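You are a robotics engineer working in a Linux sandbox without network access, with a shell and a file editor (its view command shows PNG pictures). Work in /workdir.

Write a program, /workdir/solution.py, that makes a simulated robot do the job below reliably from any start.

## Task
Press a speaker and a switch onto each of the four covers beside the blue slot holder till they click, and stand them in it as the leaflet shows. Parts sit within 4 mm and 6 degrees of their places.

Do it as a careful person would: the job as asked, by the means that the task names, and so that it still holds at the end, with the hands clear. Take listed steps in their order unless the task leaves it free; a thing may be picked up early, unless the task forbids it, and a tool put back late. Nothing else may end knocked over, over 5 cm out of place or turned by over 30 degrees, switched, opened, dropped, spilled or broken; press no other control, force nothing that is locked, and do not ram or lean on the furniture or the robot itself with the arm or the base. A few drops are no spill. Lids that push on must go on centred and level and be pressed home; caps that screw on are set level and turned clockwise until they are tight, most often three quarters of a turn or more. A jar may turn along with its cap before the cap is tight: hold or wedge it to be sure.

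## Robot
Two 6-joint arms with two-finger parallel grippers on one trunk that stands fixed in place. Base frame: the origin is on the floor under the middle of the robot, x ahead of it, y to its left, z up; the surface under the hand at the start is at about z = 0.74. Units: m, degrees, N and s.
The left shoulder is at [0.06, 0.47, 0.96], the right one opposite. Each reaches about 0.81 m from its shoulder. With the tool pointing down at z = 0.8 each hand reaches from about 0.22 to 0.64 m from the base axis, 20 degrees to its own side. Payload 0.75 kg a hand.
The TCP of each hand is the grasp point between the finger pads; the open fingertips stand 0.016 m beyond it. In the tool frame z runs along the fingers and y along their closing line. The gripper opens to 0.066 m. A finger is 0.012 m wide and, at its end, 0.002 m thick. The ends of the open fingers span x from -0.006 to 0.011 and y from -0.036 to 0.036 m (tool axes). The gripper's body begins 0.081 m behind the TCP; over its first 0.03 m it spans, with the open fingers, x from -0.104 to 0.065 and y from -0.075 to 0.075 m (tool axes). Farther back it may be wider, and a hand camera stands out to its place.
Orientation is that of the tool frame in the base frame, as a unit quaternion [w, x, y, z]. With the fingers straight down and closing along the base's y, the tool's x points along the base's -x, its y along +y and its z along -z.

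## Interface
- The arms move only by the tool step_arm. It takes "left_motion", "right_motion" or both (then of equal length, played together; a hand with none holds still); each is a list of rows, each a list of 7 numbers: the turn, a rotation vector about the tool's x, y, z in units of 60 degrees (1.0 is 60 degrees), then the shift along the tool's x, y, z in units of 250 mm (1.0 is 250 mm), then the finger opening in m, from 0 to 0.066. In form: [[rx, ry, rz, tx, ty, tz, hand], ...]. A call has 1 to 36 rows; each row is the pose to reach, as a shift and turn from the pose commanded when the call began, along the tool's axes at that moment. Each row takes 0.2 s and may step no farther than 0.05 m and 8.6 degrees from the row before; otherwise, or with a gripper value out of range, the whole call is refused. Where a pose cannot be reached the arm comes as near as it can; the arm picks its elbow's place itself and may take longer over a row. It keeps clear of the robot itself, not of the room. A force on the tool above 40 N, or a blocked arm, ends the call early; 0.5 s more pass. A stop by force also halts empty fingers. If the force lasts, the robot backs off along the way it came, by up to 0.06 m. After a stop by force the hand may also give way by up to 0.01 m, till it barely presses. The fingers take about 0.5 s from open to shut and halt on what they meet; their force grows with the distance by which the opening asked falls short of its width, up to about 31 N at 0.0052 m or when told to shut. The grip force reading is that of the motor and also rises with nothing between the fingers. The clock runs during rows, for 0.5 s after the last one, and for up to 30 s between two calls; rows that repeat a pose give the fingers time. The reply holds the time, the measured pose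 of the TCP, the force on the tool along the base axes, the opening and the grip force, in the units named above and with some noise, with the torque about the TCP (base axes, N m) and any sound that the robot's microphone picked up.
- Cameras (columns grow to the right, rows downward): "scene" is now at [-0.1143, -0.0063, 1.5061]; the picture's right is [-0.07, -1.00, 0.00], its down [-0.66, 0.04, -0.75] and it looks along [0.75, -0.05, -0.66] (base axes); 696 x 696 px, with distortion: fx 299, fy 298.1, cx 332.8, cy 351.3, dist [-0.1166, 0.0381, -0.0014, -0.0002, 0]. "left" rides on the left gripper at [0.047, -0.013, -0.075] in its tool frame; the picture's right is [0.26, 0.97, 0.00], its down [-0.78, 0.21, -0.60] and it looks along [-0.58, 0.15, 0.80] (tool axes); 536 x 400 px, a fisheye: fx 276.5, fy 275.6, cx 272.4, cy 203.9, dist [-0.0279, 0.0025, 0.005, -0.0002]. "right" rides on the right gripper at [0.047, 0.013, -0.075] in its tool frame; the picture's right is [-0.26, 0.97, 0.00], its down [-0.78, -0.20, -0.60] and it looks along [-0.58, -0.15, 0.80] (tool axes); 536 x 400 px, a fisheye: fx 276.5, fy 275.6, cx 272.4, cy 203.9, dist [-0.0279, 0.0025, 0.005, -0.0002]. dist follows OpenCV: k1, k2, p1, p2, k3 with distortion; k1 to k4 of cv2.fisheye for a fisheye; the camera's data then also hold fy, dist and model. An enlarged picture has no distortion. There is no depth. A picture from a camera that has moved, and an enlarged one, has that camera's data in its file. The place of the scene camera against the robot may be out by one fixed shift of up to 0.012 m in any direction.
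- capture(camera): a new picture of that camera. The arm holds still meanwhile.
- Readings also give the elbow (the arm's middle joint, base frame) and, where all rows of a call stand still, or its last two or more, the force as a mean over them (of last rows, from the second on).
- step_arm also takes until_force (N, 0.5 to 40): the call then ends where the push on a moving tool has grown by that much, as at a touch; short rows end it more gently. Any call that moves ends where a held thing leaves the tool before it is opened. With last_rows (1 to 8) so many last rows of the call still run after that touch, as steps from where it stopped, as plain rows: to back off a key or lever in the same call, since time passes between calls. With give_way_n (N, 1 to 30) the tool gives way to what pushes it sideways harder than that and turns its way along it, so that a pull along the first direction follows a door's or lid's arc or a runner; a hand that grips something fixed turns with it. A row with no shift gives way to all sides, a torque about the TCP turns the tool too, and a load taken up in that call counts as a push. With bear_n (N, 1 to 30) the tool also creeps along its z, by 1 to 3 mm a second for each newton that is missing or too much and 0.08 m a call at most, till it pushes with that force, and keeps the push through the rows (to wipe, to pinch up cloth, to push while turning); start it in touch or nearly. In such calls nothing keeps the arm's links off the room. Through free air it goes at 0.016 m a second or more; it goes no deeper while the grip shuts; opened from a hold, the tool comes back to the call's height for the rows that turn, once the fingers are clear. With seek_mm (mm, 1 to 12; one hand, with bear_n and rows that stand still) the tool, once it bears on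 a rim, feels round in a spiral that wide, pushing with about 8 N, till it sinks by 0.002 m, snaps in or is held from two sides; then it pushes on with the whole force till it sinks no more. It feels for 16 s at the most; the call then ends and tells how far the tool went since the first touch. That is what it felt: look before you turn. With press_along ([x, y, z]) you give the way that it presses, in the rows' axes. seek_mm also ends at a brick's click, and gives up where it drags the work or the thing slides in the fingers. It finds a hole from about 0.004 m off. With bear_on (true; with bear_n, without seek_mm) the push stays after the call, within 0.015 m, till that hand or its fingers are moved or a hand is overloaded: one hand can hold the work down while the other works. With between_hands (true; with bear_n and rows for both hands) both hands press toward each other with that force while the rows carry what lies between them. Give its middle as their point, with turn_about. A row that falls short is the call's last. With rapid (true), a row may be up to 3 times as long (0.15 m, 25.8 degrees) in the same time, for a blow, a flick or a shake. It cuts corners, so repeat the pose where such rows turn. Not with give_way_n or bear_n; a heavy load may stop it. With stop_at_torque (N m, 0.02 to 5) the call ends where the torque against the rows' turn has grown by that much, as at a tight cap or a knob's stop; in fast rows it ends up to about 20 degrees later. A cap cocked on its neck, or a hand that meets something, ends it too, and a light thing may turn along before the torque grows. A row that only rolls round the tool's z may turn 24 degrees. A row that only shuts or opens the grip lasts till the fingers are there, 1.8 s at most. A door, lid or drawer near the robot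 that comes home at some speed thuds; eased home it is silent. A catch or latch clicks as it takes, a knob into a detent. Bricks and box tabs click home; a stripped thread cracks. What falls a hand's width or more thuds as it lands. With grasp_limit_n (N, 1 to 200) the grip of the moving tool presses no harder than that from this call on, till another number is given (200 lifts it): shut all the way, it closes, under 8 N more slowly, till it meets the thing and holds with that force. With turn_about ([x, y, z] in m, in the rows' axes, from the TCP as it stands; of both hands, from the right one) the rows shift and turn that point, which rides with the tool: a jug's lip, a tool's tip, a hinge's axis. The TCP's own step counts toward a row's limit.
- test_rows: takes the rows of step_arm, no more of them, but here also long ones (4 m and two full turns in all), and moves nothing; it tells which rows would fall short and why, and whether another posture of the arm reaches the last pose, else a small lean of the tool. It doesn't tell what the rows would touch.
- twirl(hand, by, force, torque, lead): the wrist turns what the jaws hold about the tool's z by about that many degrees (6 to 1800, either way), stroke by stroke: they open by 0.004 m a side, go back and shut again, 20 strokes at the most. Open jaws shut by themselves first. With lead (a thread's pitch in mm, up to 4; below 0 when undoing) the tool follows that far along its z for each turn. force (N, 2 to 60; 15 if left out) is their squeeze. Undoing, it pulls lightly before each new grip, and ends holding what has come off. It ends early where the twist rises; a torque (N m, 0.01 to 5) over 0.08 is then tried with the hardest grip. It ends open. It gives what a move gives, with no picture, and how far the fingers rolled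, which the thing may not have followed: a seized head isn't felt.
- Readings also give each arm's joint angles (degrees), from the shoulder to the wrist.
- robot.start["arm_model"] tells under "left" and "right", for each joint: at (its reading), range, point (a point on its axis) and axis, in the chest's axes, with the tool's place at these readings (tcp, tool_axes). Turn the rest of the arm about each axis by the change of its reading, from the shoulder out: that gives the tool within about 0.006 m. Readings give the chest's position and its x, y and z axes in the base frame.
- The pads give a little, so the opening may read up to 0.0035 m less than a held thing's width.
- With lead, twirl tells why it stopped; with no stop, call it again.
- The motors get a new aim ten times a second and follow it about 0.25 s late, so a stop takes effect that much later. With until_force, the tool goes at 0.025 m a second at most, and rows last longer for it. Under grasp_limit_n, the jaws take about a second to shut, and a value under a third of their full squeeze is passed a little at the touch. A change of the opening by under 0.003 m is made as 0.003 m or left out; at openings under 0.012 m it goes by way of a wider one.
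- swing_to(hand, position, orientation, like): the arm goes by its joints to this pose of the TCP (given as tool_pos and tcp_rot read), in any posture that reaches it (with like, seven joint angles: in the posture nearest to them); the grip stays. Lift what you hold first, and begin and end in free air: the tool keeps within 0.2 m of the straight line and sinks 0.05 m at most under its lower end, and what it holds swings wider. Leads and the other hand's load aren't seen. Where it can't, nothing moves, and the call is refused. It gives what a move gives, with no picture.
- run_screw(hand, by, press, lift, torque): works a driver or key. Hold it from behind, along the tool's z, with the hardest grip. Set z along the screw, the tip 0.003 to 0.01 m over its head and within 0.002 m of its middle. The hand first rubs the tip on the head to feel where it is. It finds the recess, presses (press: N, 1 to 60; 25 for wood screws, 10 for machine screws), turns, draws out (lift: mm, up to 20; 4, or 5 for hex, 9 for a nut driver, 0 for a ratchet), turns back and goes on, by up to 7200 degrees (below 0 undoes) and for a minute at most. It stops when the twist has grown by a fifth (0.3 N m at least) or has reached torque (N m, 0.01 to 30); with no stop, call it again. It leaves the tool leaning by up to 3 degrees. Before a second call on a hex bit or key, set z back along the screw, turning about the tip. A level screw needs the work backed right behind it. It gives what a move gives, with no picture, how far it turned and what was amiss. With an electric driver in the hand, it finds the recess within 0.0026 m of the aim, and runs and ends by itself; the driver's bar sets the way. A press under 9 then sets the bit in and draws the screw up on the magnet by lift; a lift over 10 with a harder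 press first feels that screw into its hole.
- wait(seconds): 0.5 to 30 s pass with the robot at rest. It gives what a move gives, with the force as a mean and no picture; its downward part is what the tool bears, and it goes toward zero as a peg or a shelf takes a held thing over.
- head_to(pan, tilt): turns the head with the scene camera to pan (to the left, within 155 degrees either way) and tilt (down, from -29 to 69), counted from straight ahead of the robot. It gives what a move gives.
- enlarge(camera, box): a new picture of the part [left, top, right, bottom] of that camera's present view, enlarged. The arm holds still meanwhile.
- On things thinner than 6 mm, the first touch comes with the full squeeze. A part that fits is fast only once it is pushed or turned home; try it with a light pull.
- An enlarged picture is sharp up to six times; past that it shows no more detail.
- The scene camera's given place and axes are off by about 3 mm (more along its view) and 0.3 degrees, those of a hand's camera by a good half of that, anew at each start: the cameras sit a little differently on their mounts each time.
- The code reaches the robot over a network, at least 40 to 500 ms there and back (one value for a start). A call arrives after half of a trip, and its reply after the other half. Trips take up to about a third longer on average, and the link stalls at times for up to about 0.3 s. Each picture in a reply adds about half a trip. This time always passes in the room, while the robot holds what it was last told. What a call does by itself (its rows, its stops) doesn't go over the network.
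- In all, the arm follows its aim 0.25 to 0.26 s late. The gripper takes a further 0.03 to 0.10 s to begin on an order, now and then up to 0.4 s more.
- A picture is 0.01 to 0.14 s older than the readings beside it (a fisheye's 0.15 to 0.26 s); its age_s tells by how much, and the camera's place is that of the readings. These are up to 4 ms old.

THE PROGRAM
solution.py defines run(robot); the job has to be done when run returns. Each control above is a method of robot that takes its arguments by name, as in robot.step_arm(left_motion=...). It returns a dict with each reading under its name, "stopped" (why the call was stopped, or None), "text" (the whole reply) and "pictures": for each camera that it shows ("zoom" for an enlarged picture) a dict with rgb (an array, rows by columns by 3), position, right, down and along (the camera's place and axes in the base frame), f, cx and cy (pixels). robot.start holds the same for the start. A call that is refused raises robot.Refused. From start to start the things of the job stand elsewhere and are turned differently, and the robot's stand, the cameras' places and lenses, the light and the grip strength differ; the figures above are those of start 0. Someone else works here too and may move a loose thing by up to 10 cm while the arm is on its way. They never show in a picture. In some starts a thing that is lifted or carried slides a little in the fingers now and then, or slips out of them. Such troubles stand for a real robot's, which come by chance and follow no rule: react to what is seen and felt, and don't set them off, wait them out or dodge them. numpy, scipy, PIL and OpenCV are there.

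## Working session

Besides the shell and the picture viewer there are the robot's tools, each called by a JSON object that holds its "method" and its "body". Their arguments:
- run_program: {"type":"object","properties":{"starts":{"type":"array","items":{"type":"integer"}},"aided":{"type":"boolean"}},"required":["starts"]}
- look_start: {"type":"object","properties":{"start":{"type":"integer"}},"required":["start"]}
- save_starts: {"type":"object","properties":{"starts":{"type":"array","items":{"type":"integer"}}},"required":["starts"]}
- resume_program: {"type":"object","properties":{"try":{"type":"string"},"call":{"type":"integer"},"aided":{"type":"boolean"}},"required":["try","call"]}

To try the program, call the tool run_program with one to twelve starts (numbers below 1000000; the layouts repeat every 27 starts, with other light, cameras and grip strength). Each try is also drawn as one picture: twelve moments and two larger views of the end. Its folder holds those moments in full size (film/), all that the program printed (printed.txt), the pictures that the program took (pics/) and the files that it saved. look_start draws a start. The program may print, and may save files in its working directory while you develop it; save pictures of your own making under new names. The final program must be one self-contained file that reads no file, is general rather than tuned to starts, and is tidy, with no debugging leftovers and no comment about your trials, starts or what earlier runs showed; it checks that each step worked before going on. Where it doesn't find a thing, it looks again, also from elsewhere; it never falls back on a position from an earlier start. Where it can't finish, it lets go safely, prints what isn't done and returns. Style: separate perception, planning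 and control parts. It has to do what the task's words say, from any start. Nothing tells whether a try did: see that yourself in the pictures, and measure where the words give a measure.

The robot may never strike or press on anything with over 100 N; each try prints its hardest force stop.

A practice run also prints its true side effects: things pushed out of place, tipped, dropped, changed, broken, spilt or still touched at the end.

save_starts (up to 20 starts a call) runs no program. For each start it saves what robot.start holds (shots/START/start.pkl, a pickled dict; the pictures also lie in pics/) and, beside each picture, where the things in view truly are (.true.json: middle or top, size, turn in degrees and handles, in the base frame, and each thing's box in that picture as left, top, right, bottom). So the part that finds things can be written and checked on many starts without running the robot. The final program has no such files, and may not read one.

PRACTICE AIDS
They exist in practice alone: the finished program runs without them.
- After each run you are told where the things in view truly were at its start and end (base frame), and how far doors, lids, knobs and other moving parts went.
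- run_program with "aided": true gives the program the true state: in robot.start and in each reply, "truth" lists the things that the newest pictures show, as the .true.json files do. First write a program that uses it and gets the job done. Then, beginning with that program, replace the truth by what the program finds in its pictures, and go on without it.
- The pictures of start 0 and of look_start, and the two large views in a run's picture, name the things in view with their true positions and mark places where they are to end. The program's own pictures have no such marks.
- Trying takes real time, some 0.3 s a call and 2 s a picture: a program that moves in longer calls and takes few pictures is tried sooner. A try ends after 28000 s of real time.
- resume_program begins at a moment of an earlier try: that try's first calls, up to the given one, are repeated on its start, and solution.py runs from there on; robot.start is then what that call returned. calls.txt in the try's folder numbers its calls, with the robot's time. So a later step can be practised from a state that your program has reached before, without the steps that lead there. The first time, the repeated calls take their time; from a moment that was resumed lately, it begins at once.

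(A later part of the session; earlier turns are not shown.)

```bash
cd /workdir && cat src/c_models.py src/d_scene.py
```

```text
# ======================================================================================
# Perception, part 2: the shapes of the things.
# ======================================================================================

class Shape:
    """A body made of blocks (low corner, high corner and, if turned, a pose).

    Called with an eye's place it serves as a model: it gives the edges seen from there.
    """
    CORNERS = np.array(list(itertools.product((0, 1), repeat=3)))
    EDGES = [(a, a + b) for a in range(8) for b in (1, 2, 4) if not a & b]

    def __init__(self, blocks, spacing, least=3.0):
        self.solids, self.corners, edges, self.least = [], [], [], least
        for low, high, *T in blocks:
            T = T[0] if T else np.eye(4)
            corners = apply(T, np.where(self.CORNERS, high, low))
            self.solids.append(Solid.box(low, high).placed(T))
            self.corners.append(corners)
            edges += [segment(corners[a], corners[b], spacing) for a, b in self.EDGES
                      if np.linalg.norm(corners[a] - corners[b]) > 1.2 * spacing]
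        self.points, self.tangents = join(edges)

    def hides(self, eye, points):
        return np.any([solid.grown(-0.03).hides(eye, points) for solid in self.solids], 0)

    def __call__(self, eye):
        seen = ~self.hides(eye, self.points)
        return [(self.points[seen], self.tangents[seen], colour, 0, self.least)]

    def outline(self, eye, margin):
        """The edges with nothing of the body within `margin` on their outer side, running anticlockwise."""
        points, tangents = self(eye)[0][:2]
        outward = margin * unit(np.cross(points - eye, tangents))
        free = [~self.hides(eye, eye + 9 * (points + s * outward - eye))
                & ~self.hides(eye, eye + 9 * (points + 0.15 * s * outward - eye)) for s in (1, -1)]
        one_side = free[0] != free[1]
        return points[one_side], (tangents * np.where(free[0], 1, -1)[:, None])[one_side]


def rounded_outline(half, radius, spacing):
    parts = []
    for k, corner in enumerate([(1, 1), (-1, 1), (-1, -1), (1, -1)]):
        centre, out = np.r_[(half - radius) * corner, 0], turn(z=90 * k)[:3, 1]
        following = np.r_[(half - radius) * (-corner[1], corner[0]), 0]
        parts += [circle(centre, radius, 2, 90 * k, 90 * k + 90),
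                  segment(centre + radius * out, following + radius * out, spacing)]
    return join(parts)


def window(centre, half, spacing, z=0.0):
    corners = [np.r_[centre + np.array(half) * c, z] for c in [(1, 1), (1, -1), (-1, -1), (-1, 1)]]
    return join([segment(0.85 * a + 0.15 * b, 0.15 * a + 0.85 * b, spacing)
                 for a, b in zip(corners, corners[1:] + corners[:1])])


# Fingers, in the tool's frame: wedges that meet at their tips.
TIP = np.array([3.35, 0.0, 15.65])
TIP_WIDTH, TIP_THICKNESS = 9.9, 1.55


def finger_solids(opening):
    solids = []
    for s in (1, -1):
        normals = np.array([[0, 0, 1], [0, 0, -1], [1, 0, 0.19], [-1, 0, 0.35], [0, -s, -0.1], [0, s, 0.46]])
        inner = TIP + (0, s * opening / 2, 0)
        solids.append(Solid(normals, normals @ inner + (0, 97, TIP_WIDTH / 2, TIP_WIDTH / 2, 0, TIP_THICKNESS)))
    return solids


@functools.cache
def hand_points(opening):
    """Points on the fingers, the gripper's body and the camera."""
    points = [TIP + (x, s * y, -back) for back in (0, 2, 4, 7, 10, 14, 18, 23, 30, 40, 50, 65, 80)
              for x in np.linspace(-TIP_WIDTH / 2 - 0.35 * back, TIP_WIDTH / 2 + 0.19 * back, 5)
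              for y in (opening / 2 + 0.1 * back, opening / 2 + TIP_THICKNESS + 0.46 * back) for s in (1, -1)]
    points += itertools.product(np.linspace(-104, 65, 9), np.linspace(-75, 75, 8), (-81, -111))
    points += itertools.product((-104, -60, -20, 20, 65), (-40, 0, 40), (-140, -170))
    points += itertools.product((30, 65), (-30, 0, 30), (-60,))
    return np.array(points)


def fingers(opening):
    near, far = (TIP + (s * TIP_WIDTH / 2, opening / 2 - 0.1, 0) for s in (1, -1))
    outer = near + (0, TIP_THICKNESS, 0)
    points, tangents = join([segment(outer + np.array([0.19, 0.46, -1]) * 30, outer, 1.0),
                             segment(0.9 * near + 0.1 * far, 0.1 * near + 0.9 * far, 0.7),
                             segment(far, far + np.array([-0.35, 0.1, -1]) * 40, 1.5)])
    edges = join([(points * (1, s, 1), tangents * (s, 1, s)) for s in (1, -1)])
    return lambda eye: [(*edges, brightness, 1, 5.0)]


# Cover: origin under the middle of the plate, y toward the battery end, z toward the parts.
COVER_HALF = np.array([62.5, 75.0])
PLATE = 1.8
COVER_FOOT = np.array([0.0, -COVER_HALF[1], 0.0])
COVER_BLOCKS = [Solid.box((-58, 29, 0), (53, 48, 18.5)), Solid.box((-58, 48, 0), (54, 69.5, 18.5))]
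COVER_SLOT = np.array([45.1, -7.9])
COVER_POSTS = [(-36.5, 2), (7.5, 2), (-38.5, -40.5), (5.5, -40.5)]
SEATS = {"speaker": shift(36.1, 56, 16.3), "switch": shift(*COVER_SLOT, 5.0)}
COVER_TERMINALS = np.array([(50, 38.3, 18), (-4, 57, 18), (-56, 38, 18), (-56, 57, 18)])
COVER_OUTLINE = join([rounded_outline(COVER_HALF, 9.0, 3.0),
                      window(COVER_SLOT, (2.1, 5.4), 2.0), window((-36.1, 20.9), (4.3, 3.4), 2.0)])


def lying_cover(eye):
    points, tangents = COVER_OUTLINE[0] + (0, 0, PLATE), COVER_OUTLINE[1]
    seen = ~np.any([block.hides(eye, points) for block in COVER_BLOCKS], 0)
    return [(points[seen], tangents[seen], greenness, 1, 3.0)]


# Speaker: origin under its middle, z toward the magnet, the copper tab toward -y.
SPEAKER_RADIUS, SPEAKER_RIM, SPEAKER_HEIGHT = 11.45, 2.9, 5.8
SPEAKER_TAB = np.array([0.0, -9.1, 3.7])
SPEAKER_SOLIDS = [Solid.disc((0, 0), SPEAKER_RADIUS, 0, SPEAKER_RIM), Solid.disc((0, 0), 7.0, 0, SPEAKER_HEIGHT)]


def speaker(eye):
    foot, rim, magnet = (circle((0, 0, z), radius, 60) for z, radius in
                         ((0, SPEAKER_RADIUS), (SPEAKER_RIM, SPEAKER_RADIUS), (SPEAKER_HEIGHT, 6.8)))
    points, tangents = join([foot, rim, magnet, window(SPEAKER_TAB[:2], (4.7, 1.4), 0.5, SPEAKER_TAB[2])])
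    seen = ~np.any([solid.grown(-0.3).hides(eye, points) for solid in SPEAKER_SOLIDS], 0)
    return [(points[seen], tangents[seen], colour, 0, 3.0)]


# Switch: origin in the middle of the flange's knob side, z toward the pins, the knob toward -y.
SWITCH_HALF = np.array([3.45, 13.7])
SWITCH_BLOCKS = [((-3.25, -13.7, 0), (3.25, 13.7, 0.6)), ((-3.45, -8.6, 0.2), (3.45, 8.6, 5.95)),
                 ((-3.3, -8.45, 5.95), (3.3, 8.45, 6.75)), ((-1.8, -4.5, -4.25), (1.8, -0.75, 0))]
SWITCH_PIN_TIPS = np.array([(x, y, 10.3) for x in (-1.45, 1.45) for y in (-6.1, -2.03, 2.03, 6.1)])
SWITCH = Shape(SWITCH_BLOCKS + [(tip - (0.2, 0.4, 3.55), tip + (0.2, 0.4, 0)) for tip in SWITCH_PIN_TIPS], 0.7)
SWITCH_BODY = Shape(SWITCH_BLOCKS, 0.7)
SWITCH_KNOB = np.array([0.0, -2.7, -2.8])
SWITCH_MIDDLE = np.array([0.0, 0.0, 3.0])
SWITCH_HOLES = [join([circle((0, y, z), 1.1, 10) for y in (-11.1, 11.1)]) for z in (-0.01, 0.61)]
SWITCH_FACE = join([SWITCH_HOLES[0], window((0, 0), (2.0, 5.2), 0.7, -0.01)])
SWITCH_BACK = join([SWITCH_HOLES[1]] + [window(tip[:2], (0.2, 0.4), 0.7, 10.31) for tip in SWITCH_PIN_TIPS]
                   + [window((x, y), (0.52, 0.8), 0.5, 7.0) for x in (-2.97, 2.97) for y in (-6.85, 0, 6.85)])


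def switch(eye):
    """Seen from steeply above, the pins' sides don't show against the copper between them."""
    rise = unit(eye)[2]
    points, tangents = SWITCH_BACK if rise > 0 else SWITCH_FACE
    seen = ~SWITCH.hides(eye, points) & (abs(rise) > 0.25) & ((points[:, 2] < 1) | (rise > 0.6))
    body = (SWITCH_BODY if rise > 0.8 else SWITCH)(eye)[0][:2]
    return [(*distinct(*join([body, (points[seen], tangents[seen])]), eye, 0.7), colour, 0, 2.0)]


def seated_parts(eye, kinds=tuple(SEATS), every=2):
    """The edges of the parts on a cover, in its frame."""
    return [(apply(SEATS[kind], points[::every]), tangents[::every], *how) for kind in kinds
            for points, tangents, *how in {"speaker": speaker, "switch": switch}[kind](eye - SEATS[kind][:3, 3])]


def raised_cover(eye, kinds=tuple(SEATS)):
    """A cover off the table, before any background."""
    return [(*lying_cover(eye)[0][:2], strongest_colour, 1, 2.5)] + seated_parts(eye, kinds, 4)


# Holder: origin on the table under its middle, the label toward -y. A slot's origin is the middle of its floor.
HOLDER_HALF, HOLDER_TOP = np.array([71.9, 89.5]), 2.9
HOLDER_LABEL = np.array([0.0, -86.0, HOLDER_TOP])
SLOTS = [shift(0, -71.65 + 45 * k, HOLDER_TOP) @ turn(x=-11.8) for k in range(4)]
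STANDS = [slot @ shift(0, 1.5, COVER_HALF[1] + 3.5) @ turn(x=90) for slot in SLOTS[::-1]]
SETTLING = shift(*COVER_FOOT + (0, 0, 1.5)) @ turn(x=-3.2) @ shift(*-COVER_FOOT)
HOLDER = Shape([((*-HOLDER_HALF, 0), (*HOLDER_HALF, HOLDER_TOP)),
                (HOLDER_LABEL - (20, 3.5, 0.01), HOLDER_LABEL + (20, 3.5, 0.01))]
               + [((-67.9, 2, 0), (67.9, 6.95, 36.1), slot) for slot in SLOTS]
               + [((-67.9, -7.2, -2), (67.9, -6.2, 23.9), slot) for slot in SLOTS], 5.0)


def holder_outline(eye):
    return [(*HOLDER.outline(eye, 3.0), blueness, -1, 3.0)]


# Parts board: origin on the table under its middle, the speakers' pedestals toward +y.
BOARD_HALF, BOARD_TOP = np.array([72.0, 43.0]), 6.0
BOARD_COLUMNS = (-54, -18, 18, 54)
PEDESTALS = [shift(x, 22, 13) for x in BOARD_COLUMNS]
BOARD = Shape([((*-BOARD_HALF, 0), (*BOARD_HALF, BOARD_TOP))]
              + [((x - 4, y - 4, BOARD_TOP), (x + 4, y + 4, 14)) for x in BOARD_COLUMNS for y in (-30.5, -9.5)], 2.0)


def block(low, high):
    return np.where(Shape.CORNERS, high, low).astype(float)


FOOTPRINT = np.vstack([rounded_outline(COVER_HALF, 9.0, 7.0)[0],
                       [(x, y, 0) for x in np.linspace(-52, 52, 11) for y in np.linspace(-65, 65, 14)]])

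# The room that each kind of thing takes, as the corners of convex bodies; a glint is a switch seen from afar.
HULLS = {
    "cover": [np.vstack([FOOTPRINT, FOOTPRINT + (0, 0, PLATE)]),
              block((-60, 29.5, 0), (54, 65, 18.5)), circle((36.1, 56, 22), 14, 12)[0],
              block((41.5, -21.6, 0), (48.6, 5.8, 15.3))] + [circle((x, y, 10), 3.5, 8)[0] for x, y in COVER_POSTS],
    "speaker": [np.vstack([circle((0, 0, z), SPEAKER_RADIUS, 12)[0] for z in (0, SPEAKER_RIM)]),
                circle((0, 0, SPEAKER_HEIGHT), 7.0, 12)[0]],
    "switch": [block(*corners) for corners in SWITCH_BLOCKS] + [block((-1.7, -6.5, 6.75), (1.7, 6.5, 10.3))],
    "glint": [circle((0, 0, 4), 14, 12)[0]],
    "holder": HOLDER.corners,
    "board": BOARD.corners + [circle(T[:3, 3], 9, 12)[0] for T in PEDESTALS],
}


# ======================================================================================
# Perception, part 4: the table as a whole.
# ======================================================================================

class Thing:
    def __init__(self, kind, T):
        self.kind, self.T, self.bears = kind, T, set()

    @property
    def at(self):
        return self.T[:3, 3]

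    def hulls(self):
        return [apply(self.T, hull) for hull in HULLS[self.kind]]


class Relief:
    """The height over the table of what lies on it, on a grid of 1 mm."""

    def __init__(self, origin, heights, beyond=100.0):
        self.origin, self.heights, self.beyond = origin, heights, beyond

    def cells(self, points):
        return np.int32(np.round(points[..., :2] - self.origin))

    def add(self, things):
        for hull in sorted((hull for thing in things for hull in thing.hulls()), key=lambda hull: hull[:, 2].max()):
            low, high = np.maximum(self.cells(hull.min(0)), 0), np.maximum(self.cells(hull.max(0)) + 1, 0)
            part = self.heights[low[1]:high[1], low[0]:high[0]]
            if part.size:
                mask = cv2.fillConvexPoly(np.zeros(part.shape, np.uint8), cv2.convexHull(self.cells(hull) - low), 1)
                np.maximum(part, mask * np.float32(hull[:, 2].max() - TABLE), out=part)
        return self

    def at(self, points):
        x, y = np.moveaxis(self.cells(points), -1, 0)
        rows, columns = self.heights.shape
        heights = self.heights[np.clip(y, 0, rows - 1), np.clip(x, 0, columns - 1)]
        return np.where((y < 0) | (y >= rows), np.maximum(heights, self.beyond), heights)

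    def clearance(self, points):
        return (points[..., 2] - TABLE - self.at(points)).min(-1)

    def widened(self, by):
        return Relief(self.origin, cv2.dilate(self.heights, disc(by)))

    def landing(self, eye, point, height):
        """Where the line of sight through the point comes down to `height` over what lies there."""
        line = eye + (point - eye) * ((np.arange(TABLE + 30, TABLE, -0.5) - eye[2]) / (point[2] - eye[2]))[:, None]
        return line[np.argmax(line[:, 2] <= TABLE + self.at(line) + height)]


def disc(radius):
    return cv2.getStructuringElement(cv2.MORPH_ELLIPSE, (2 * radius + 1, 2 * radius + 1))


def magnet_spots(whiteness):
    """How much whiter each spot of a top view is than all of a speaker's rim around it."""
    rim = [np.roll(whiteness, np.int32(np.round(p[1::-1])), (0, 1)) for p in circle((1.5, 0, 0), 9.3, 16)[0]]
    return cv2.GaussianBlur(whiteness, (0, 0), 3) - np.max(rim, 0)


class Scene:
    """The things on the table, from a wide picture of the covers and a closer one of the parts board."""
    CLUTTER = 25.0

    def __init__(self, wide, close, holder, standing):
        self.eye = close.eye
        self.fixed = [Thing("holder", holder)] + [Thing("cover", holder @ T) for T in STANDS[:standing]]
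        centre = apply(holder, (220, -60, 0))
        self.covers = [Thing("cover", levelled(fit.T, wide.eye)) for fit in find_covers(wide, centre, 340, 7)]
        self.boards = [Thing("board", fit.T) for fit in find_boards(close, apply(holder, (0, -180, 0)), 220)]
        top = self.from_above([wide, close])
        self.origin = top.points[0, 0, :2]
        self.green = np.uint8(top.seen & (off_mat(cv2.GaussianBlur(top.rgb, (0, 0), 1)) < 0.5))
        behind_edge = np.maximum.accumulate(cv2.morphologyEx(self.green, cv2.MORPH_OPEN, disc(2)), 1)
        self.table = cv2.morphologyEx(behind_edge, cv2.MORPH_CLOSE, disc(6)) > 0
        self.speakers, self.switches = self.find_parts(close, top)
        self.clutter = self.find_clutter(top)

    def from_above(self, views):
        return TopView(views, self.fixed[0].at[:2] + (-70, -150), (310, 450), TABLE + 8, 1.0)

    def add_view(self, view, point):
        """Adds the things that a picture from elsewhere shows round a point."""
        def add(known, found, apart):
            known += [new for new in found if all(np.linalg.norm(new.at - old.at) > apart for old in known)]

        add(self.covers, [Thing("cover", levelled(fit.T, view.eye)) for fit in find_covers(view, point, 200, 4)], 60)
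        top = self.from_above([view])
        for known, found in zip((self.speakers, self.switches), self.find_parts(view, top)):
            add(known, found, 15)
        self.clutter = self.find_clutter(top)

    @property
    def things(self):
        return self.fixed + self.covers + self.boards + self.speakers + self.switches

    def parts(self, kind):
        return self.speakers if kind == "speaker" else self.switches

    def claim(self, kinds):
        """Counts parts of these kinds that lie on a cover's seats as its own; gives the covers with the first."""
        for kind, cover in itertools.product(kinds, self.covers):
            for part in list(self.parts(kind)):
                if np.linalg.norm(apply(inv(cover.T @ SEATS[kind]), part.at)[:2]) < 14:
                    self.parts(kind).remove(part)
                    cover.bears.add(kind)
        return [cover for cover in self.covers if cover.bears.issuperset(kinds[:1])]

    def relief(self, *without):
        return Relief(self.origin, self.clutter.copy()).add([t for t in self.things if t not in without])

    def free_room(self, *without, overhang=0, level=0.0):
        """How far each place is from the nearest edge or thing higher than `level`, laid out like a relief."""
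        free = (self.relief(*without).heights <= level) & (self.table | np.roll(self.table, -overhang, 1))
        distances = cv2.distanceTransform(np.pad(np.uint8(free)[1:-1, 1:-1], 1), cv2.DIST_L2, 5)
        return Relief(self.origin, distances, 0.0)

    def bare(self, things):
        return Relief(self.origin, np.zeros(self.table.shape, np.float32)).add(things)

    def settle(self, part, views):
        """Sets the board right by close views of a part, and raises the part out of what it lies on."""
        for board in self.boards:
            fit = Fit(views, BOARD, board.T, slack(2, 1, 1.5), reaches(views[0], part.at, 4), 3.0)
            if fit.hits > 12 and fit.share > 0.3:
                board.T = flat(*fit.T[:2, 3], yaw_of(fit.T))
        ground = Relief(self.origin, cv2.erode(self.bare(self.covers + self.boards).heights, disc(3)))
        part.T = shift(z=np.clip(-ground.clearance(np.vstack(part.hulls())), 0, 4)) @ part.T

    def white(self, view):
        """The colour of white in a picture."""
        spots = [board.T @ shift(x, -10, BOARD_TOP) for board in self.boards for x in (-66, -36, 0, 36, 66)]
        whites = [np.percentile(patch(view, T, 8), 70, axis=0) for T in spots if view.shows(T[None, :3, 3])[0]]
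        return np.median(whites, 0) if whites else np.percentile(view.rgb, 98, axis=(0, 1))

    def find_parts(self, view, top):
        """Speakers show as a bright magnet in a dark green ring, and switches by their copper."""
        ground, eye = self.bare(self.covers + self.boards), view.eye
        rgb = cv2.GaussianBlur(top.rgb, (0, 0), 1) * np.float32(200 / self.white(view))
        magnets = magnet_spots(rgb.min(-1) / 200)
        peaks = (magnets == cv2.dilate(magnets, disc(10))) & (magnets > 0.2) & self.table
        spots = [ground.landing(eye, p, SPEAKER_HEIGHT) for p in top.points[peaks] if self.in_the_open(p, eye)]
        speakers = [Thing("speaker", turned_to_tab(view, shift(*p - SPEAKER_HEIGHT * UP))) for p in spots]
        copper = np.uint8((warmth(rgb + 25) > 0.02) & self.table & ~(cv2.dilate(np.uint8(peaks), disc(15)) > 0))
        count, labels, stats, _ = cv2.connectedComponentsWithStats(cv2.morphologyEx(copper, cv2.MORPH_CLOSE, disc(2)))
        glints = [top.points[labels == k].mean(0) for k in range(1, count)
                  if stats[k, cv2.CC_STAT_AREA] >= 40 and stats[k, 2:4].max() <= 45]
        filled = Relief(self.origin, cv2.morphologyEx(ground.heights, cv2.MORPH_CLOSE, disc(3)))
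        glints = [filled.landing(eye, p, 5.0) for p in glints if self.in_the_open(p, eye)]
        return speakers, [Thing("glint", shift(*p)) for p in glints]

    def in_the_open(self, point, eye):
        """Whether a point of the top view lies short of the leaflets and isn't hidden by the holder's load."""
        holder = self.fixed[0].T
        standing = [Solid.box((-70, -75, -5), (70, 80, 25)).placed(thing.T) for thing in self.fixed[1:]]
        x, y, _ = apply(inv(holder), point)
        return -240 < x < 420 and y < (190 if x > 80 else -92) and not any(s.hides(eye, point) for s in standing)

    def find_clutter(self, top):
        """Heights assumed for all that is neither mat nor a known thing, the leaflets behind included."""
        known = np.zeros_like(self.green)
        for hull in (hull for thing in self.things for hull in thing.hulls()):
            seen_at = self.eye + (hull - self.eye) * (TABLE + 8 - self.eye[2]) / (hull[:, 2:] - self.eye[2])
            cv2.fillConvexPoly(known, cv2.convexHull(np.int32(np.vstack([hull, seen_at])[:, :2] - self.origin)), 1)
        unknown = np.uint8(self.table & (self.green == 0) & (cv2.dilate(known, disc(6)) == 0))
        heights = self.CLUTTER * np.float32(cv2.morphologyEx(unknown, cv2.MORPH_OPEN, disc(5)))
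        heights[apply(inv(self.fixed[0].T), top.points)[..., 1] > 228] = 300
        return heights
```

```bash
cd /workdir && cat src/d_finding.py; cat dev/harness.py; cat mk.sh; cat dev/x21.py
```

```text
# ======================================================================================
# Perception, part 3: finding the things in a picture.
# ======================================================================================

def slack(across, turning, height=0.01, tilt=0.01):
    """How far a thing that lies on the table may be from its guessed pose."""
    return (across, across, height, tilt, tilt, turning)


def levelled(T, eye, z=TABLE):
    """The pose T slid along the line of sight to the height z and laid flat."""
    p = eye + (T[:3, 3] - eye) * (z - eye[2]) / (T[2, 3] - eye[2])
    return flat(p[0], p[1], yaw_of(T), z)


def tint(rgb, a, b):
    return (rgb[..., a] - rgb[..., b]) / (rgb[..., a] + rgb[..., b] + 10)


def off_mat(rgb):
    """1 where a colour is not green or blue, falling to 0 on the mats and the holder."""
    return np.clip((0.22 - tint(rgb, 1, 0)) / 0.12, 0, 1)


def warmth(rgb):
    """How much a colour is that of copper."""
    return np.minimum(tint(rgb, 0, 2) / 1.5, tint(rgb, 0, 1))


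def patch(view, T, radius):
    """The colours within a square about the origin of the pose T."""
    across = np.linspace(-radius, radius, 9)
    return view.rectified(T, across, across).reshape(-1, 3)


class TopView:
    """Pictures laid flat on a level plane; later ones lie over earlier ones."""

    def __init__(self, views, centre, half, z, grain):
        self.grain = grain
        xs, ys = (np.arange(c - h, c + h, grain) for c, h in zip(centre, np.broadcast_to(half, 2)))
        self.points = np.stack(np.broadcast_arrays(xs[None, :], ys[:, None], z), -1)
        self.rgb, self.seen = np.zeros(self.points.shape, np.float32), np.zeros(self.points.shape[:2], bool)
        for view in views:
            seen = view.shows(self.points.reshape(-1, 3)).reshape(self.seen.shape)
            self.rgb[seen] = view.rectified(shift(z=z), xs, ys)[seen]
            self.seen |= seen

    def rectangles(self, inside, outside, half, count):
        """The best places for a rectangle filled with the `inside` map and bordered by the `outside` map."""
        inside, outside = (np.where(self.seen, m, 0.5).astype(np.float32) for m in (inside, outside))
        across = self.grain * np.arange(-(n := int((np.hypot(*half) + 12) / self.grain)), n + 1)
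        grid = np.stack(np.meshgrid(across, across), -1)
        yaws, scores = np.arange(0, 180, 4), []
        for yaw in yaws:
            beyond = (np.abs(grid @ turn(z=yaw)[:2, :2]) - half).max(-1)
            masks = (beyond < 0, (beyond < 0) & (beyond > -10), (beyond > 0) & (beyond < 10))
            scores.append(sum(cv2.filter2D(m, -1, np.float32(mask / mask.sum()), borderType=cv2.BORDER_CONSTANT)
                              for m, mask in zip((inside, inside, outside), masks)) / 3)
        best, which, found = np.max(scores, 0), np.argmax(scores, 0), []
        for _ in range(count):
            at = np.unravel_index(best.argmax(), best.shape)
            found.append((float(best[at]), flat(*self.points[at][:2], yaws[which[at]])))
            best[np.linalg.norm(self.points - self.points[at], axis=-1) < 1.6 * min(half)] = 0
        return found


def reaches(view, point, widest):
    """Shrinking widths of edge searches in pixels, the first one `widest` mm at that point."""
    first = max(3.0, widest * view.f[0] / np.linalg.norm(point - view.eye))
    return np.geomspace(first, 2.0, 3 + int(np.log2(first)))


def spun(T, angles, axis=UP, centre=(0, 0, 0)):
    """The pose T turned by each of the angles about an axis through a centre, both in its own frame."""
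    return [T @ shift(*centre) @ pose(rot(a * np.asarray(axis))) @ inv(shift(*centre)) for a in angles]


def locate(view, model, guesses, room, reach, grain, channel=colour):
    """Fits a model that may lie `reach` mm from one of the guesses; `grain` is in mm."""
    edges = EdgeMap(view, grain * view.f[0] / np.linalg.norm(guesses[0][:3, 3] - view.eye), channel)
    _, T, guess = max(((*edges.slide(model, guess, reach), guess) for guess in guesses), key=lambda found: found[0])
    sight = inv(guess)[:3, :3] @ (T[:3, 3] - view.eye)
    along = np.square(room[:3])
    back = apply(inv(guess), T[:3, 3]) @ (sight / along) / (sight @ (sight / along))
    T = shift(*back * (view.eye - T[:3, 3])) @ T
    return Fit([view], model, T, room, reaches(view, T[:3, 3], 3 * grain))


def battery_end_shows(view, T):
    """How plainly the battery terminals and the switch's slot lie where this pose has them."""
    spots = [brightness(patch(view, T @ shift(*p), 3.5)) for p in COVER_TERMINALS]
    return (np.mean([np.log((s.max() + 5) / (np.median(s) + 5)) for s in spots])
            + np.max(1 - off_mat(patch(view, T @ shift(*COVER_SLOT, 1), 3))) / 2)


def find_covers(view, centre, half, count, tilt=0.3):
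    top = TopView([view], centre, half, TABLE + PLATE, 3.0)
    bare = off_mat(top.rgb)
    value = brightness(top.rgb)[..., 0]
    mat = np.median(value[top.seen & (bare < 0.5)]) if (top.seen & (bare < 0.5)).any() else 100
    found = []
    for score, T in top.rectangles(bare * np.clip(2.6 - 1.5 * value / mat, 0, 1), 1 - bare, COVER_HALF, count):
        if score > 0.68:
            fits = [Fit([view], lying_cover, T @ turn(z=a), slack(8, 4, 8, tilt), reaches(view, T[:3, 3], 9))
                    for a in (0, 180)]
            fit = max(fits, key=lambda f: battery_end_shows(view, f.T))
            if fit.share > 0.5 and fit.hits > 40:
                found.append(fit)
    return found


def find_holder(view):
    """Finds the blue holder by its white label."""
    blue = np.uint8((tint(view.rgb, 2, 1) > 0.15) & (tint(view.rgb, 2, 0) > 0.25))
    count, labels, stats, middles = cv2.connectedComponentsWithStats(blue)
    if count < 2:
        return None
    biggest = 1 + stats[1:, cv2.CC_STAT_AREA].argmax()
    hull = cv2.fillConvexPoly(np.zeros_like(blue), cv2.convexHull(cv2.findNonZero(np.uint8(labels == biggest))), 1)
    white = np.uint8(hull & (view.rgb[..., 0] > 0.8 * np.median(view.rgb[labels == biggest][:, 2])))
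    count, labels, stats, _ = cv2.connectedComponentsWithStats(white)
    if count < 2:
        return None
    label = view.on_level(np.argwhere(labels == 1 + stats[1:, cv2.CC_STAT_AREA].argmax())[:, ::-1], TABLE + HOLDER_TOP)
    along = np.linalg.svd(label - label.mean(0), full_matrices=False)[2][0]
    T = flat(*label.mean(0)[:2], np.degrees(np.arctan2(along[1], along[0])))
    if apply(inv(T), view.on_level(middles[biggest], TABLE + 20))[1] < 0:
        T = T @ turn(z=180)
    return fit_holder(view, T @ shift(y=-HOLDER_LABEL[1]), slack(5, 4, 8, 0.3), 8)


def fit_holder(view, guess, room, reach):
    rough = locate(view, holder_outline, spun(guess, (-3, 0, 3)), room, reach, 1.5, blueness)
    fit = Fit([view], HOLDER, rough.T, room, (2, 2))
    return fit if rough.share > 0.5 and fit.share > 0.45 else None


def fit_cover(view, guess, room, reach):
    fit = locate(view, lying_cover, spun(guess, range(-9, 10, 3)), room, reach, 1.5, greenness)
    return fit if fit.share > (0.55 if alike(fit.T, guess, (4, 2)) else 0.68) and fit.hits > 40 else None


def find_boards(view, centre, half):
    top = TopView([view], centre, half, TABLE + BOARD_TOP, 2.0)
    bare, value = off_mat(top.rgb), brightness(top.rgb)[..., 0]
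    white = bare * np.clip(4 * value / np.percentile(value[top.seen], 97) - 1.8, 0, 1)
    fits = [Fit([view], BOARD, T @ turn(z=a), slack(4, 3), reaches(view, T[:3, 3], 4))
            for score, T in top.rectangles(white, 1 - bare, BOARD_HALF, 2) if score > 0.65 for a in (0, 180)]
    return [fit for fit in sorted(fits, key=lambda f: f.hits)[-1:] if fit.share > 0.3]


def turned_to_tab(view, T):
    """The pose T of a speaker, turned to where the picture shows its copper tab."""
    angles = np.arange(0, 360, 4)
    ring = np.array([[apply(T @ turn(z=a), SPEAKER_TAB + (x, y, 0)) for x in (-3.5, -2, 2, 3.5) for y in (-0.6, 0.6)]
                     for a in angles])
    redness = tint(view.colours(view.pixels(ring)), 0, 1).mean(1)
    return T @ turn(z=angles[gaussian_filter1d(redness, 2, mode="wrap").argmax()])


def fit_speaker(view, guess, room, reach):
    T = turned_to_tab(view, locate(view, speaker, [guess], room, reach, 0.4).T)
    fit = Fit([view], speaker, T, room, reaches(view, T[:3, 3], 1.2))
    return fit if fit.share > 0.3 else None


def fit_switch(view, T, room, reach, axes, turned):
    """A switch that may have slid from the pose T, and turned by so many degrees about these axes of its own."""
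    def refined(guess):
        return Fit([view], switch, guess, room, reaches(view, T[:3, 3], 0.8))

    edges, best = EdgeMap(view, 0.4 * view.f[0] / np.linalg.norm(T[:3, 3] - view.eye)), refined(T)
    deeper = [shift(*by * unit(T[:3, 3] - view.eye)) for by in (0, -3, 3)]
    for angles in (range(-turned, turned + 1, 4), range(-turned // 3, turned // 3 + 1, 2), (-2, 0, 2)):
        if best.share > 0.7:
            break
        guesses = [edges.slide(switch, D @ guess, reach) for D in deeper
                   for axis in axes for guess in spun(best.T, angles, axis, SWITCH_MIDDLE)]
        guesses.sort(key=lambda guess: -guess[0] * len(switch(apply(inv(guess[1]), view.eye))[0][0]) ** 0.5)
        rival = max((refined(guess) for _, guess in guesses[:8]), key=lambda fit: fit.hits)
        best = rival if rival.hits > 1.04 * best.hits else best
    return best if best.share > 0.42 and best.hits > 55 else None


def fit_raised_cover(view, T, kinds, axis, centre):
    """A cover with these parts that may have slid across its y from the pose T, and turned about an axis."""
    model = functools.partial(raised_cover, kinds=kinds)
    poses = np.array([turned @ shift(x, 0, z) for turned in spun(T, np.arange(-21, 22, 1.5), axis, centre)
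                      for x in np.arange(-12, 13, 1.5) for z in np.arange(-6, 7, 1.5)])
    edges = EdgeMap(view, 1.5 * view.f[0] / np.linalg.norm(T[:3, 3] - view.eye), strongest_colour)
    guesses = unlike(poses[np.argsort(-edges.agreement(model, T, poses))[:200]], 4, (3.5, 3.5))
    fit = max((Fit([view], model, guess, (3, 1.5, 2, 1.5, 3, 1.5), (8, 5, 3, 2, 2)) for guess in [T] + guesses),
              key=lambda fit: fit.hits)
    return fit if fit.share > 0.45 and fit.hits > 30 else None


def fit_seated_parts(view, T):
    """The pose of a cover near the pose T, as its speaker and switch show it from afar."""
    fit = locate(view, seated_parts, [T], (3, 3, 1, 0.5, 0.5, 1), 12, 0.8)
    return fit if fit.share > 0.3 else None


def crossing(eyes, points):
    """The point nearest to the lines of sight from the eyes through the points."""
    across = [np.eye(3) - np.outer(d, d) for d in unit(np.array(points) - eyes)]
    return np.linalg.solve(sum(across), sum(m @ eye for m, eye in zip(across, eyes)))


def knob_shows(views, T):
    """How plainly the black knob lies where this pose of a switch has it, and not at its slot's other end."""
    evidence = 0.0
    for view in views:
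        ends = []
        for side in (1, -1):
            points = SWITCH_KNOB * (1, side, 1) + 0.9 * (2 * Shape.CORNERS - 1)
            seen = ~np.any([s.hides(apply(inv(T), view.eye), points) for s in SWITCH.solids[:3]], 0)
            rgb = view.colours(view.pixels(apply(T, points)))
            pallor = np.log(rgb.max(1) + 10) + 4 * np.abs(tint(rgb, 1, 0))
            ends.append((pallor @ seen / max(seen.sum(), 1), seen.mean()))
        evidence += (ends[1][0] - ends[0][0]) * min(ends[0][1], ends[1][1])
    return evidence


class SwitchFinder:
    def __init__(self):
        self.templates = Templates(switch, SWITCH_MIDDLE, 16, 0.6)

    def find(self, views, point, reach):
        """The switch within `reach` mm of the point, however it lies, from two views."""
        eyes = np.array([view.eye for view in views])
        maps = [EdgeMap(view, 0.5 * view.f[0] / np.linalg.norm(point - view.eye)) for view in views]
        guesses = []
        for view in views:
            for T in self.templates.search(view, point, reach, 30):
                (a, A), (b, B) = (edges.slide(switch, T, 1 if edges.view is view else 5) for edges in maps)
                middle = crossing(eyes, [apply(A, SWITCH_MIDDLE), apply(B, SWITCH_MIDDLE)])
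                guesses.append((a + b, shift(*middle - apply(T, SWITCH_MIDDLE)) @ T))
        guesses.sort(key=lambda guess: -guess[0])
        best = self.best(views, [T for _, T in guesses[:6]])
        best = self.best(views, spun(best.T, (-20, -10, 0, 10, 20), (0, 1, 0), SWITCH_MIDDLE))
        return self.refine(views, max((best.T, best.T @ turn(z=180)), key=lambda T: knob_shows(views, T)))

    def best(self, views, guesses):
        return max((self.refine(views, T) for T in guesses), key=lambda fit: fit.share * fit.hits ** 0.5)

    @staticmethod
    def refine(views, guess):
        per_mm = views[0].f[0] / np.linalg.norm(guess[:3, 3] - views[0].eye)
        widths = np.r_[1.3, 1.0, 0.7, 0.5, 0.35, 0.3] * per_mm
        return Fit(views, switch, guess, (2, 2, 2, 12, 12, 12), widths, 0.3 * per_mm)


import pickle,os,json,time,traceback,sys
np.set_printoptions(precision=2,suppress=True,linewidth=250)
def startno(): return int(os.getcwd().split('start')[-1])
LOG=[]; _out=open('log.txt','a'); CALLS=[0]; NOW=[0]; VIEWS={}; VERB=True
_print=print
def say(*a):
    _print('[%d %.0fs]'%(CALLS[0],NOW[0]),*[('%.2f'%x if isinstance(x,float) else x) for x in a],file=_out,flush=True)
class Abort(BaseException): pass
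T0=[None]; LIMIT=dict(time=1300,troubles=5,set_downs=5); COUNT=dict(troubles=0,set_downs=0)
def count(k):
    COUNT[k]+=1
    if COUNT[k]>LIMIT[k]: raise Abort(k)
class Spy:
    def __init__(s,robot): s._r=robot; s.start=robot.start; s.Refused=robot.Refused
    def __getattr__(s,n):
        f=getattr(s._r,n)
        def g(**k):
            try: r=f(**k)
            except s.Refused as e: CALLS[0]+=1; say('REFUSED',n,e); raise
            CALLS[0]+=1; NOW[0]=r.get('time',NOW[0]); s.last=r
            if T0[0] is None: T0[0]=NOW[0]
            if NOW[0]-T0[0]>LIMIT['time']: raise Abort('time')
            if r.get('stopped'): say('STOP',r['stopped'][:160])
            if 'short' in r['text']: say('SHORT',[(k,v) for k,v in r.items() if 'short' in k or 'short' in str(v) and k!='text'])
            if 'heard' in r['text']: say('SOUND',r.get('heard'))
            if n=='enlarge':
                d=dict(r['pictures']['zoom']); cv2.imwrite('v%d.png'%CALLS[0],d.pop('rgb')[:,:,::-1]); VIEWS[CALLS[0]]=dict(data=d)
            return r
        return g
_follow=Arm.follow
def _f(s,path):
    _follow(s,path)
    if len(path): d=s.tool; g=s.place(path[-1]); say('  go',s.side,g[:3,3].round(),'err',(apply(d,TIP)-apply(g,TIP)).round(1),rotvec(d@inv(g)).round(1),'q',s.q.round())
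Arm.follow=_f
_nudge=Arm.nudge
def _n(s,goal,point=TIP):
    w=goal-apply(s.tool,point); _nudge(s,goal,point); say('    nudge',s.side,w.round(1),'left',(goal-apply(s.tool,point)).round(1),'F',s.force)
Arm.nudge=_n
def near(robot,p,n=1):
    t=robot.last.get('truth')
    if t:
        t=t['things'] if isinstance(t,dict) else t
        for x in sorted([x for x in t if 'centre' in x],key=lambda x:np.linalg.norm(np.array(x['centre'])*1000-p))[:n]: say('     TRUE',x['name'],np.array(x['centre'])*1000,x.get('yaw'),x.get('tilt'),x.get('foot_top_z'))
_look=Arm.look
def _l(s,p,span):
    v=_look(s,p,span); v.call=CALLS[0]; VIEWS[CALLS[0]].update(T=v.T.copy(),tool=s.tool,o=s.opening,h=s.side,p=np.array(p),q=s.q.copy(),fits=[]); near(s.robot,p); return v
Arm.look=_l
_hlook=Head.look
def _hl(s,p,span):
    v=_hlook(s,p,span); v.call=CALLS[0]; VIEWS[CALLS[0]].update(T=v.T.copy(),h='scene',p=np.array(p),fits=[]); span<200 and near(s.robot,p,3); return v
Head.look=_hl
_locate=locate
def locate(view,model,guesses,*a,**k):
    f=_locate(view,model,guesses,*a,**k); g=guesses[len(guesses)//2]
    say('   fit',view.call,model.__name__,float(f.share),f.hits,'off',unstep(inv(g)@f.T).round(1)); VIEWS[view.call]['fits'].append((model.__name__,f.T,g)); return f
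_frc=fit_raised_cover
def fit_raised_cover(view,T,*a):
    f=_frc(view,T,*a)
    if f: say('   fit',view.call,'raised',float(f.share),f.hits,'off',unstep(inv(T)@f.T).round(1)); VIEWS[view.call]['fits'].append(('raised_cover',f.T,T))
    else: say('   fit',view.call,'raised NONE'); VIEWS[view.call]['fits'].append(('raised_cover',T,T))
    return f
_fsw=fit_switch
def fit_switch(view,T,*a):
    f=_fsw(view,T,*a)
    if f: say('   fit',view.call,'switch',float(f.share),f.hits,'off',unstep(inv(T)@f.T).round(1),'tilt %.0f'%angle_between(f.T[:3,2],UP)); VIEWS[view.call]['fits'].append(('switch',f.T,T))
    else: say('   fit',view.call,'switch NONE'); VIEWS[view.call]['fits'].append(('switch',T,T))
    return f
_settle=Scene.settle
def _se(s,part,views):
    B=[b.T for b in s.boards]; z=part.at[2]; _settle(s,part,views); say('   settle %.1f'%(part.at[2]-z),*[unstep(inv(T)@b.T).round(1) for T,b in zip(B,s.boards)])
Scene.settle=_se
def print(*a):
    say('PRINT',*a)
    if 'Trying' in a[0]: count('troubles')
_sd=Job.set_down
def _sd2(s,*a): count('set_downs'); return _sd(s,*a)
Job.set_down=_sd2
_find=SwitchFinder.find
def _fi(s,views,p,r):
    f=_find(s,views,p,r); say('   find',views[0].call,views[1].call,float(f.share),f.hits,apply(f.T,SWITCH_MIDDLE)-p,'z',f.T[:3,2],'y',f.T[:3,1],'knob',float(knob_shows(views,f.T)))
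    for v in views: VIEWS[v.call]['fits'].append(('switch',f.T,f.T))
    return f
SwitchFinder.find=_fi
def brief(x):
    if isinstance(x,np.ndarray): return '<%s %d>'%(x[:3,3].round(1),yaw_of(x)) if x.shape==(4,4) else str(x.round(1))
    if isinstance(x,Arm): return x.side
    if isinstance(x,Thing): return x.kind+brief(x.T)
    if isinstance(x,Grasp): return 'G(w%g o%g t%d c%.1f)'%(x.width,x.opening,tilt(x.T),x.cost)
    if isinstance(x,(list,tuple)): return '('+' '.join(map(brief,x))+')'
    if isinstance(x,np.bool_): return str(x)
    if isinstance(x,float): return '%.2f'%x
    return str(x) if isinstance(x,(str,int,bool,type(None))) else type(x).__name__
def traced(f,name,args=True):
    def g(*a,**k):
        if args: say(name,*map(brief,a[1:]))
        t=time.process_time(); r=f(*a,**k)
        if r is not None or not args: say(name,'->',brief(r),'cpu %.1f'%(time.process_time()-t))
        return r
    return g
for _n_ in 'take lay take_cover drag_cover stand_cover lower_into measure_standing slide_standing find_knob examine come_to set_down hand_over fit_part recover'.split():
    if hasattr(Job,_n_): setattr(Job,_n_,traced(getattr(Job,_n_),_n_.upper()))
for _n_ in 'plan_next_cover plan_picking'.split(): globals()[_n_]=traced(globals()[_n_],_n_,False)
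_grip=Arm.grip
def _g(s,*a): _grip(s,*a); say('  grip',s.side,a,'->',float(s.opening))
Arm.grip=_g
_press=Arm.press_home
def _p(s,*a):
    T=s.load; r=_press(s,*a); say('  press',s.side,r,unstep(inv(T)@s.load).round(1)); return r
Arm.press_home=_p
_survey=Job.survey
def _su(s):
    _survey(s); c=s.scene; say('SURVEY',s.standing,s.fitted,brief(c.covers),brief(c.boards),'speakers',*[p.at.round() for p in c.speakers],'switches',*[p.at.round() for p in c.switches])
Job.survey=_su
def keeping(n):
    f=getattr(Job,n)
    def g(s,*a):
        keep(s,'k%d'%CALLS[0],(n,a)); return f(s,*a)
    setattr(Job,n,g)
for _n_ in 'advance fit_part stand_cover'.split(): keeping(_n_)
def register():
    import types; m=types.ModuleType(__name__); m.__dict__.update(globals()); sys.modules[__name__]=m
def keep(job,name,what=None):
    register(); t=time.process_time()
    st={k:v for k,v in job.__dict__.items() if k not in('arms','left','right','calibration','head','finder','dbg')}
    pickle.dump((CALLS[0],st,[{k:v for k,v in a.__dict__.items() if k not in('robot','lens','chain')} for a in job.arms],{k:v for k,v in job.head.__dict__.items() if k!='robot'},START[0],what),open(name+'.pkl','wb')); say('kept',name,what and what[0]); dump()
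def restore(robot,f):
    register()
    n,st,arms,head,start,what=pickle.load(open('/workdir/runs/'+f+'.pkl','rb')); robot.start=START[0]=start; job=Job.__new__(Job); job.__dict__.update(st); CALLS[0]=n
    job.left,job.right=job.arms=[Arm(robot,s) for s in SIDES]; job.head=Head.__new__(Head); job.head.__dict__.update(head,robot=robot); job.finder=SwitchFinder()
    for a,d in zip(job.arms,arms): a.__dict__.update(d)
    return job,what
START=[None]
def dump(): pickle.dump(VIEWS,open('log.pkl','wb'))
_run=globals().get('run')
def run(robot):
    robot=Spy(robot); START[0]=robot.start
    try: experiment(robot)
    except Abort as e: say('PRINT ABORT',str(e))
    except Exception: say(traceback.format_exc()); _print(traceback.format_exc()[-120:])
    finally: dump(); say('END cpu',time.process_time())
def truth(name): return [t for t in json.load(open('/workdir/shots/%d/pics/000_scene.true.json'%(startno()%27)))['things'] if name in t['name']]
cat /workdir/src/*.py /workdir/dev/harness.py /workdir/dev/$1.py > /workdir/solution.py; python3 -m py_compile /workdir/solution.py
python3 /workdir/dev/lint.py
def experiment(robot): _run(robot)
```

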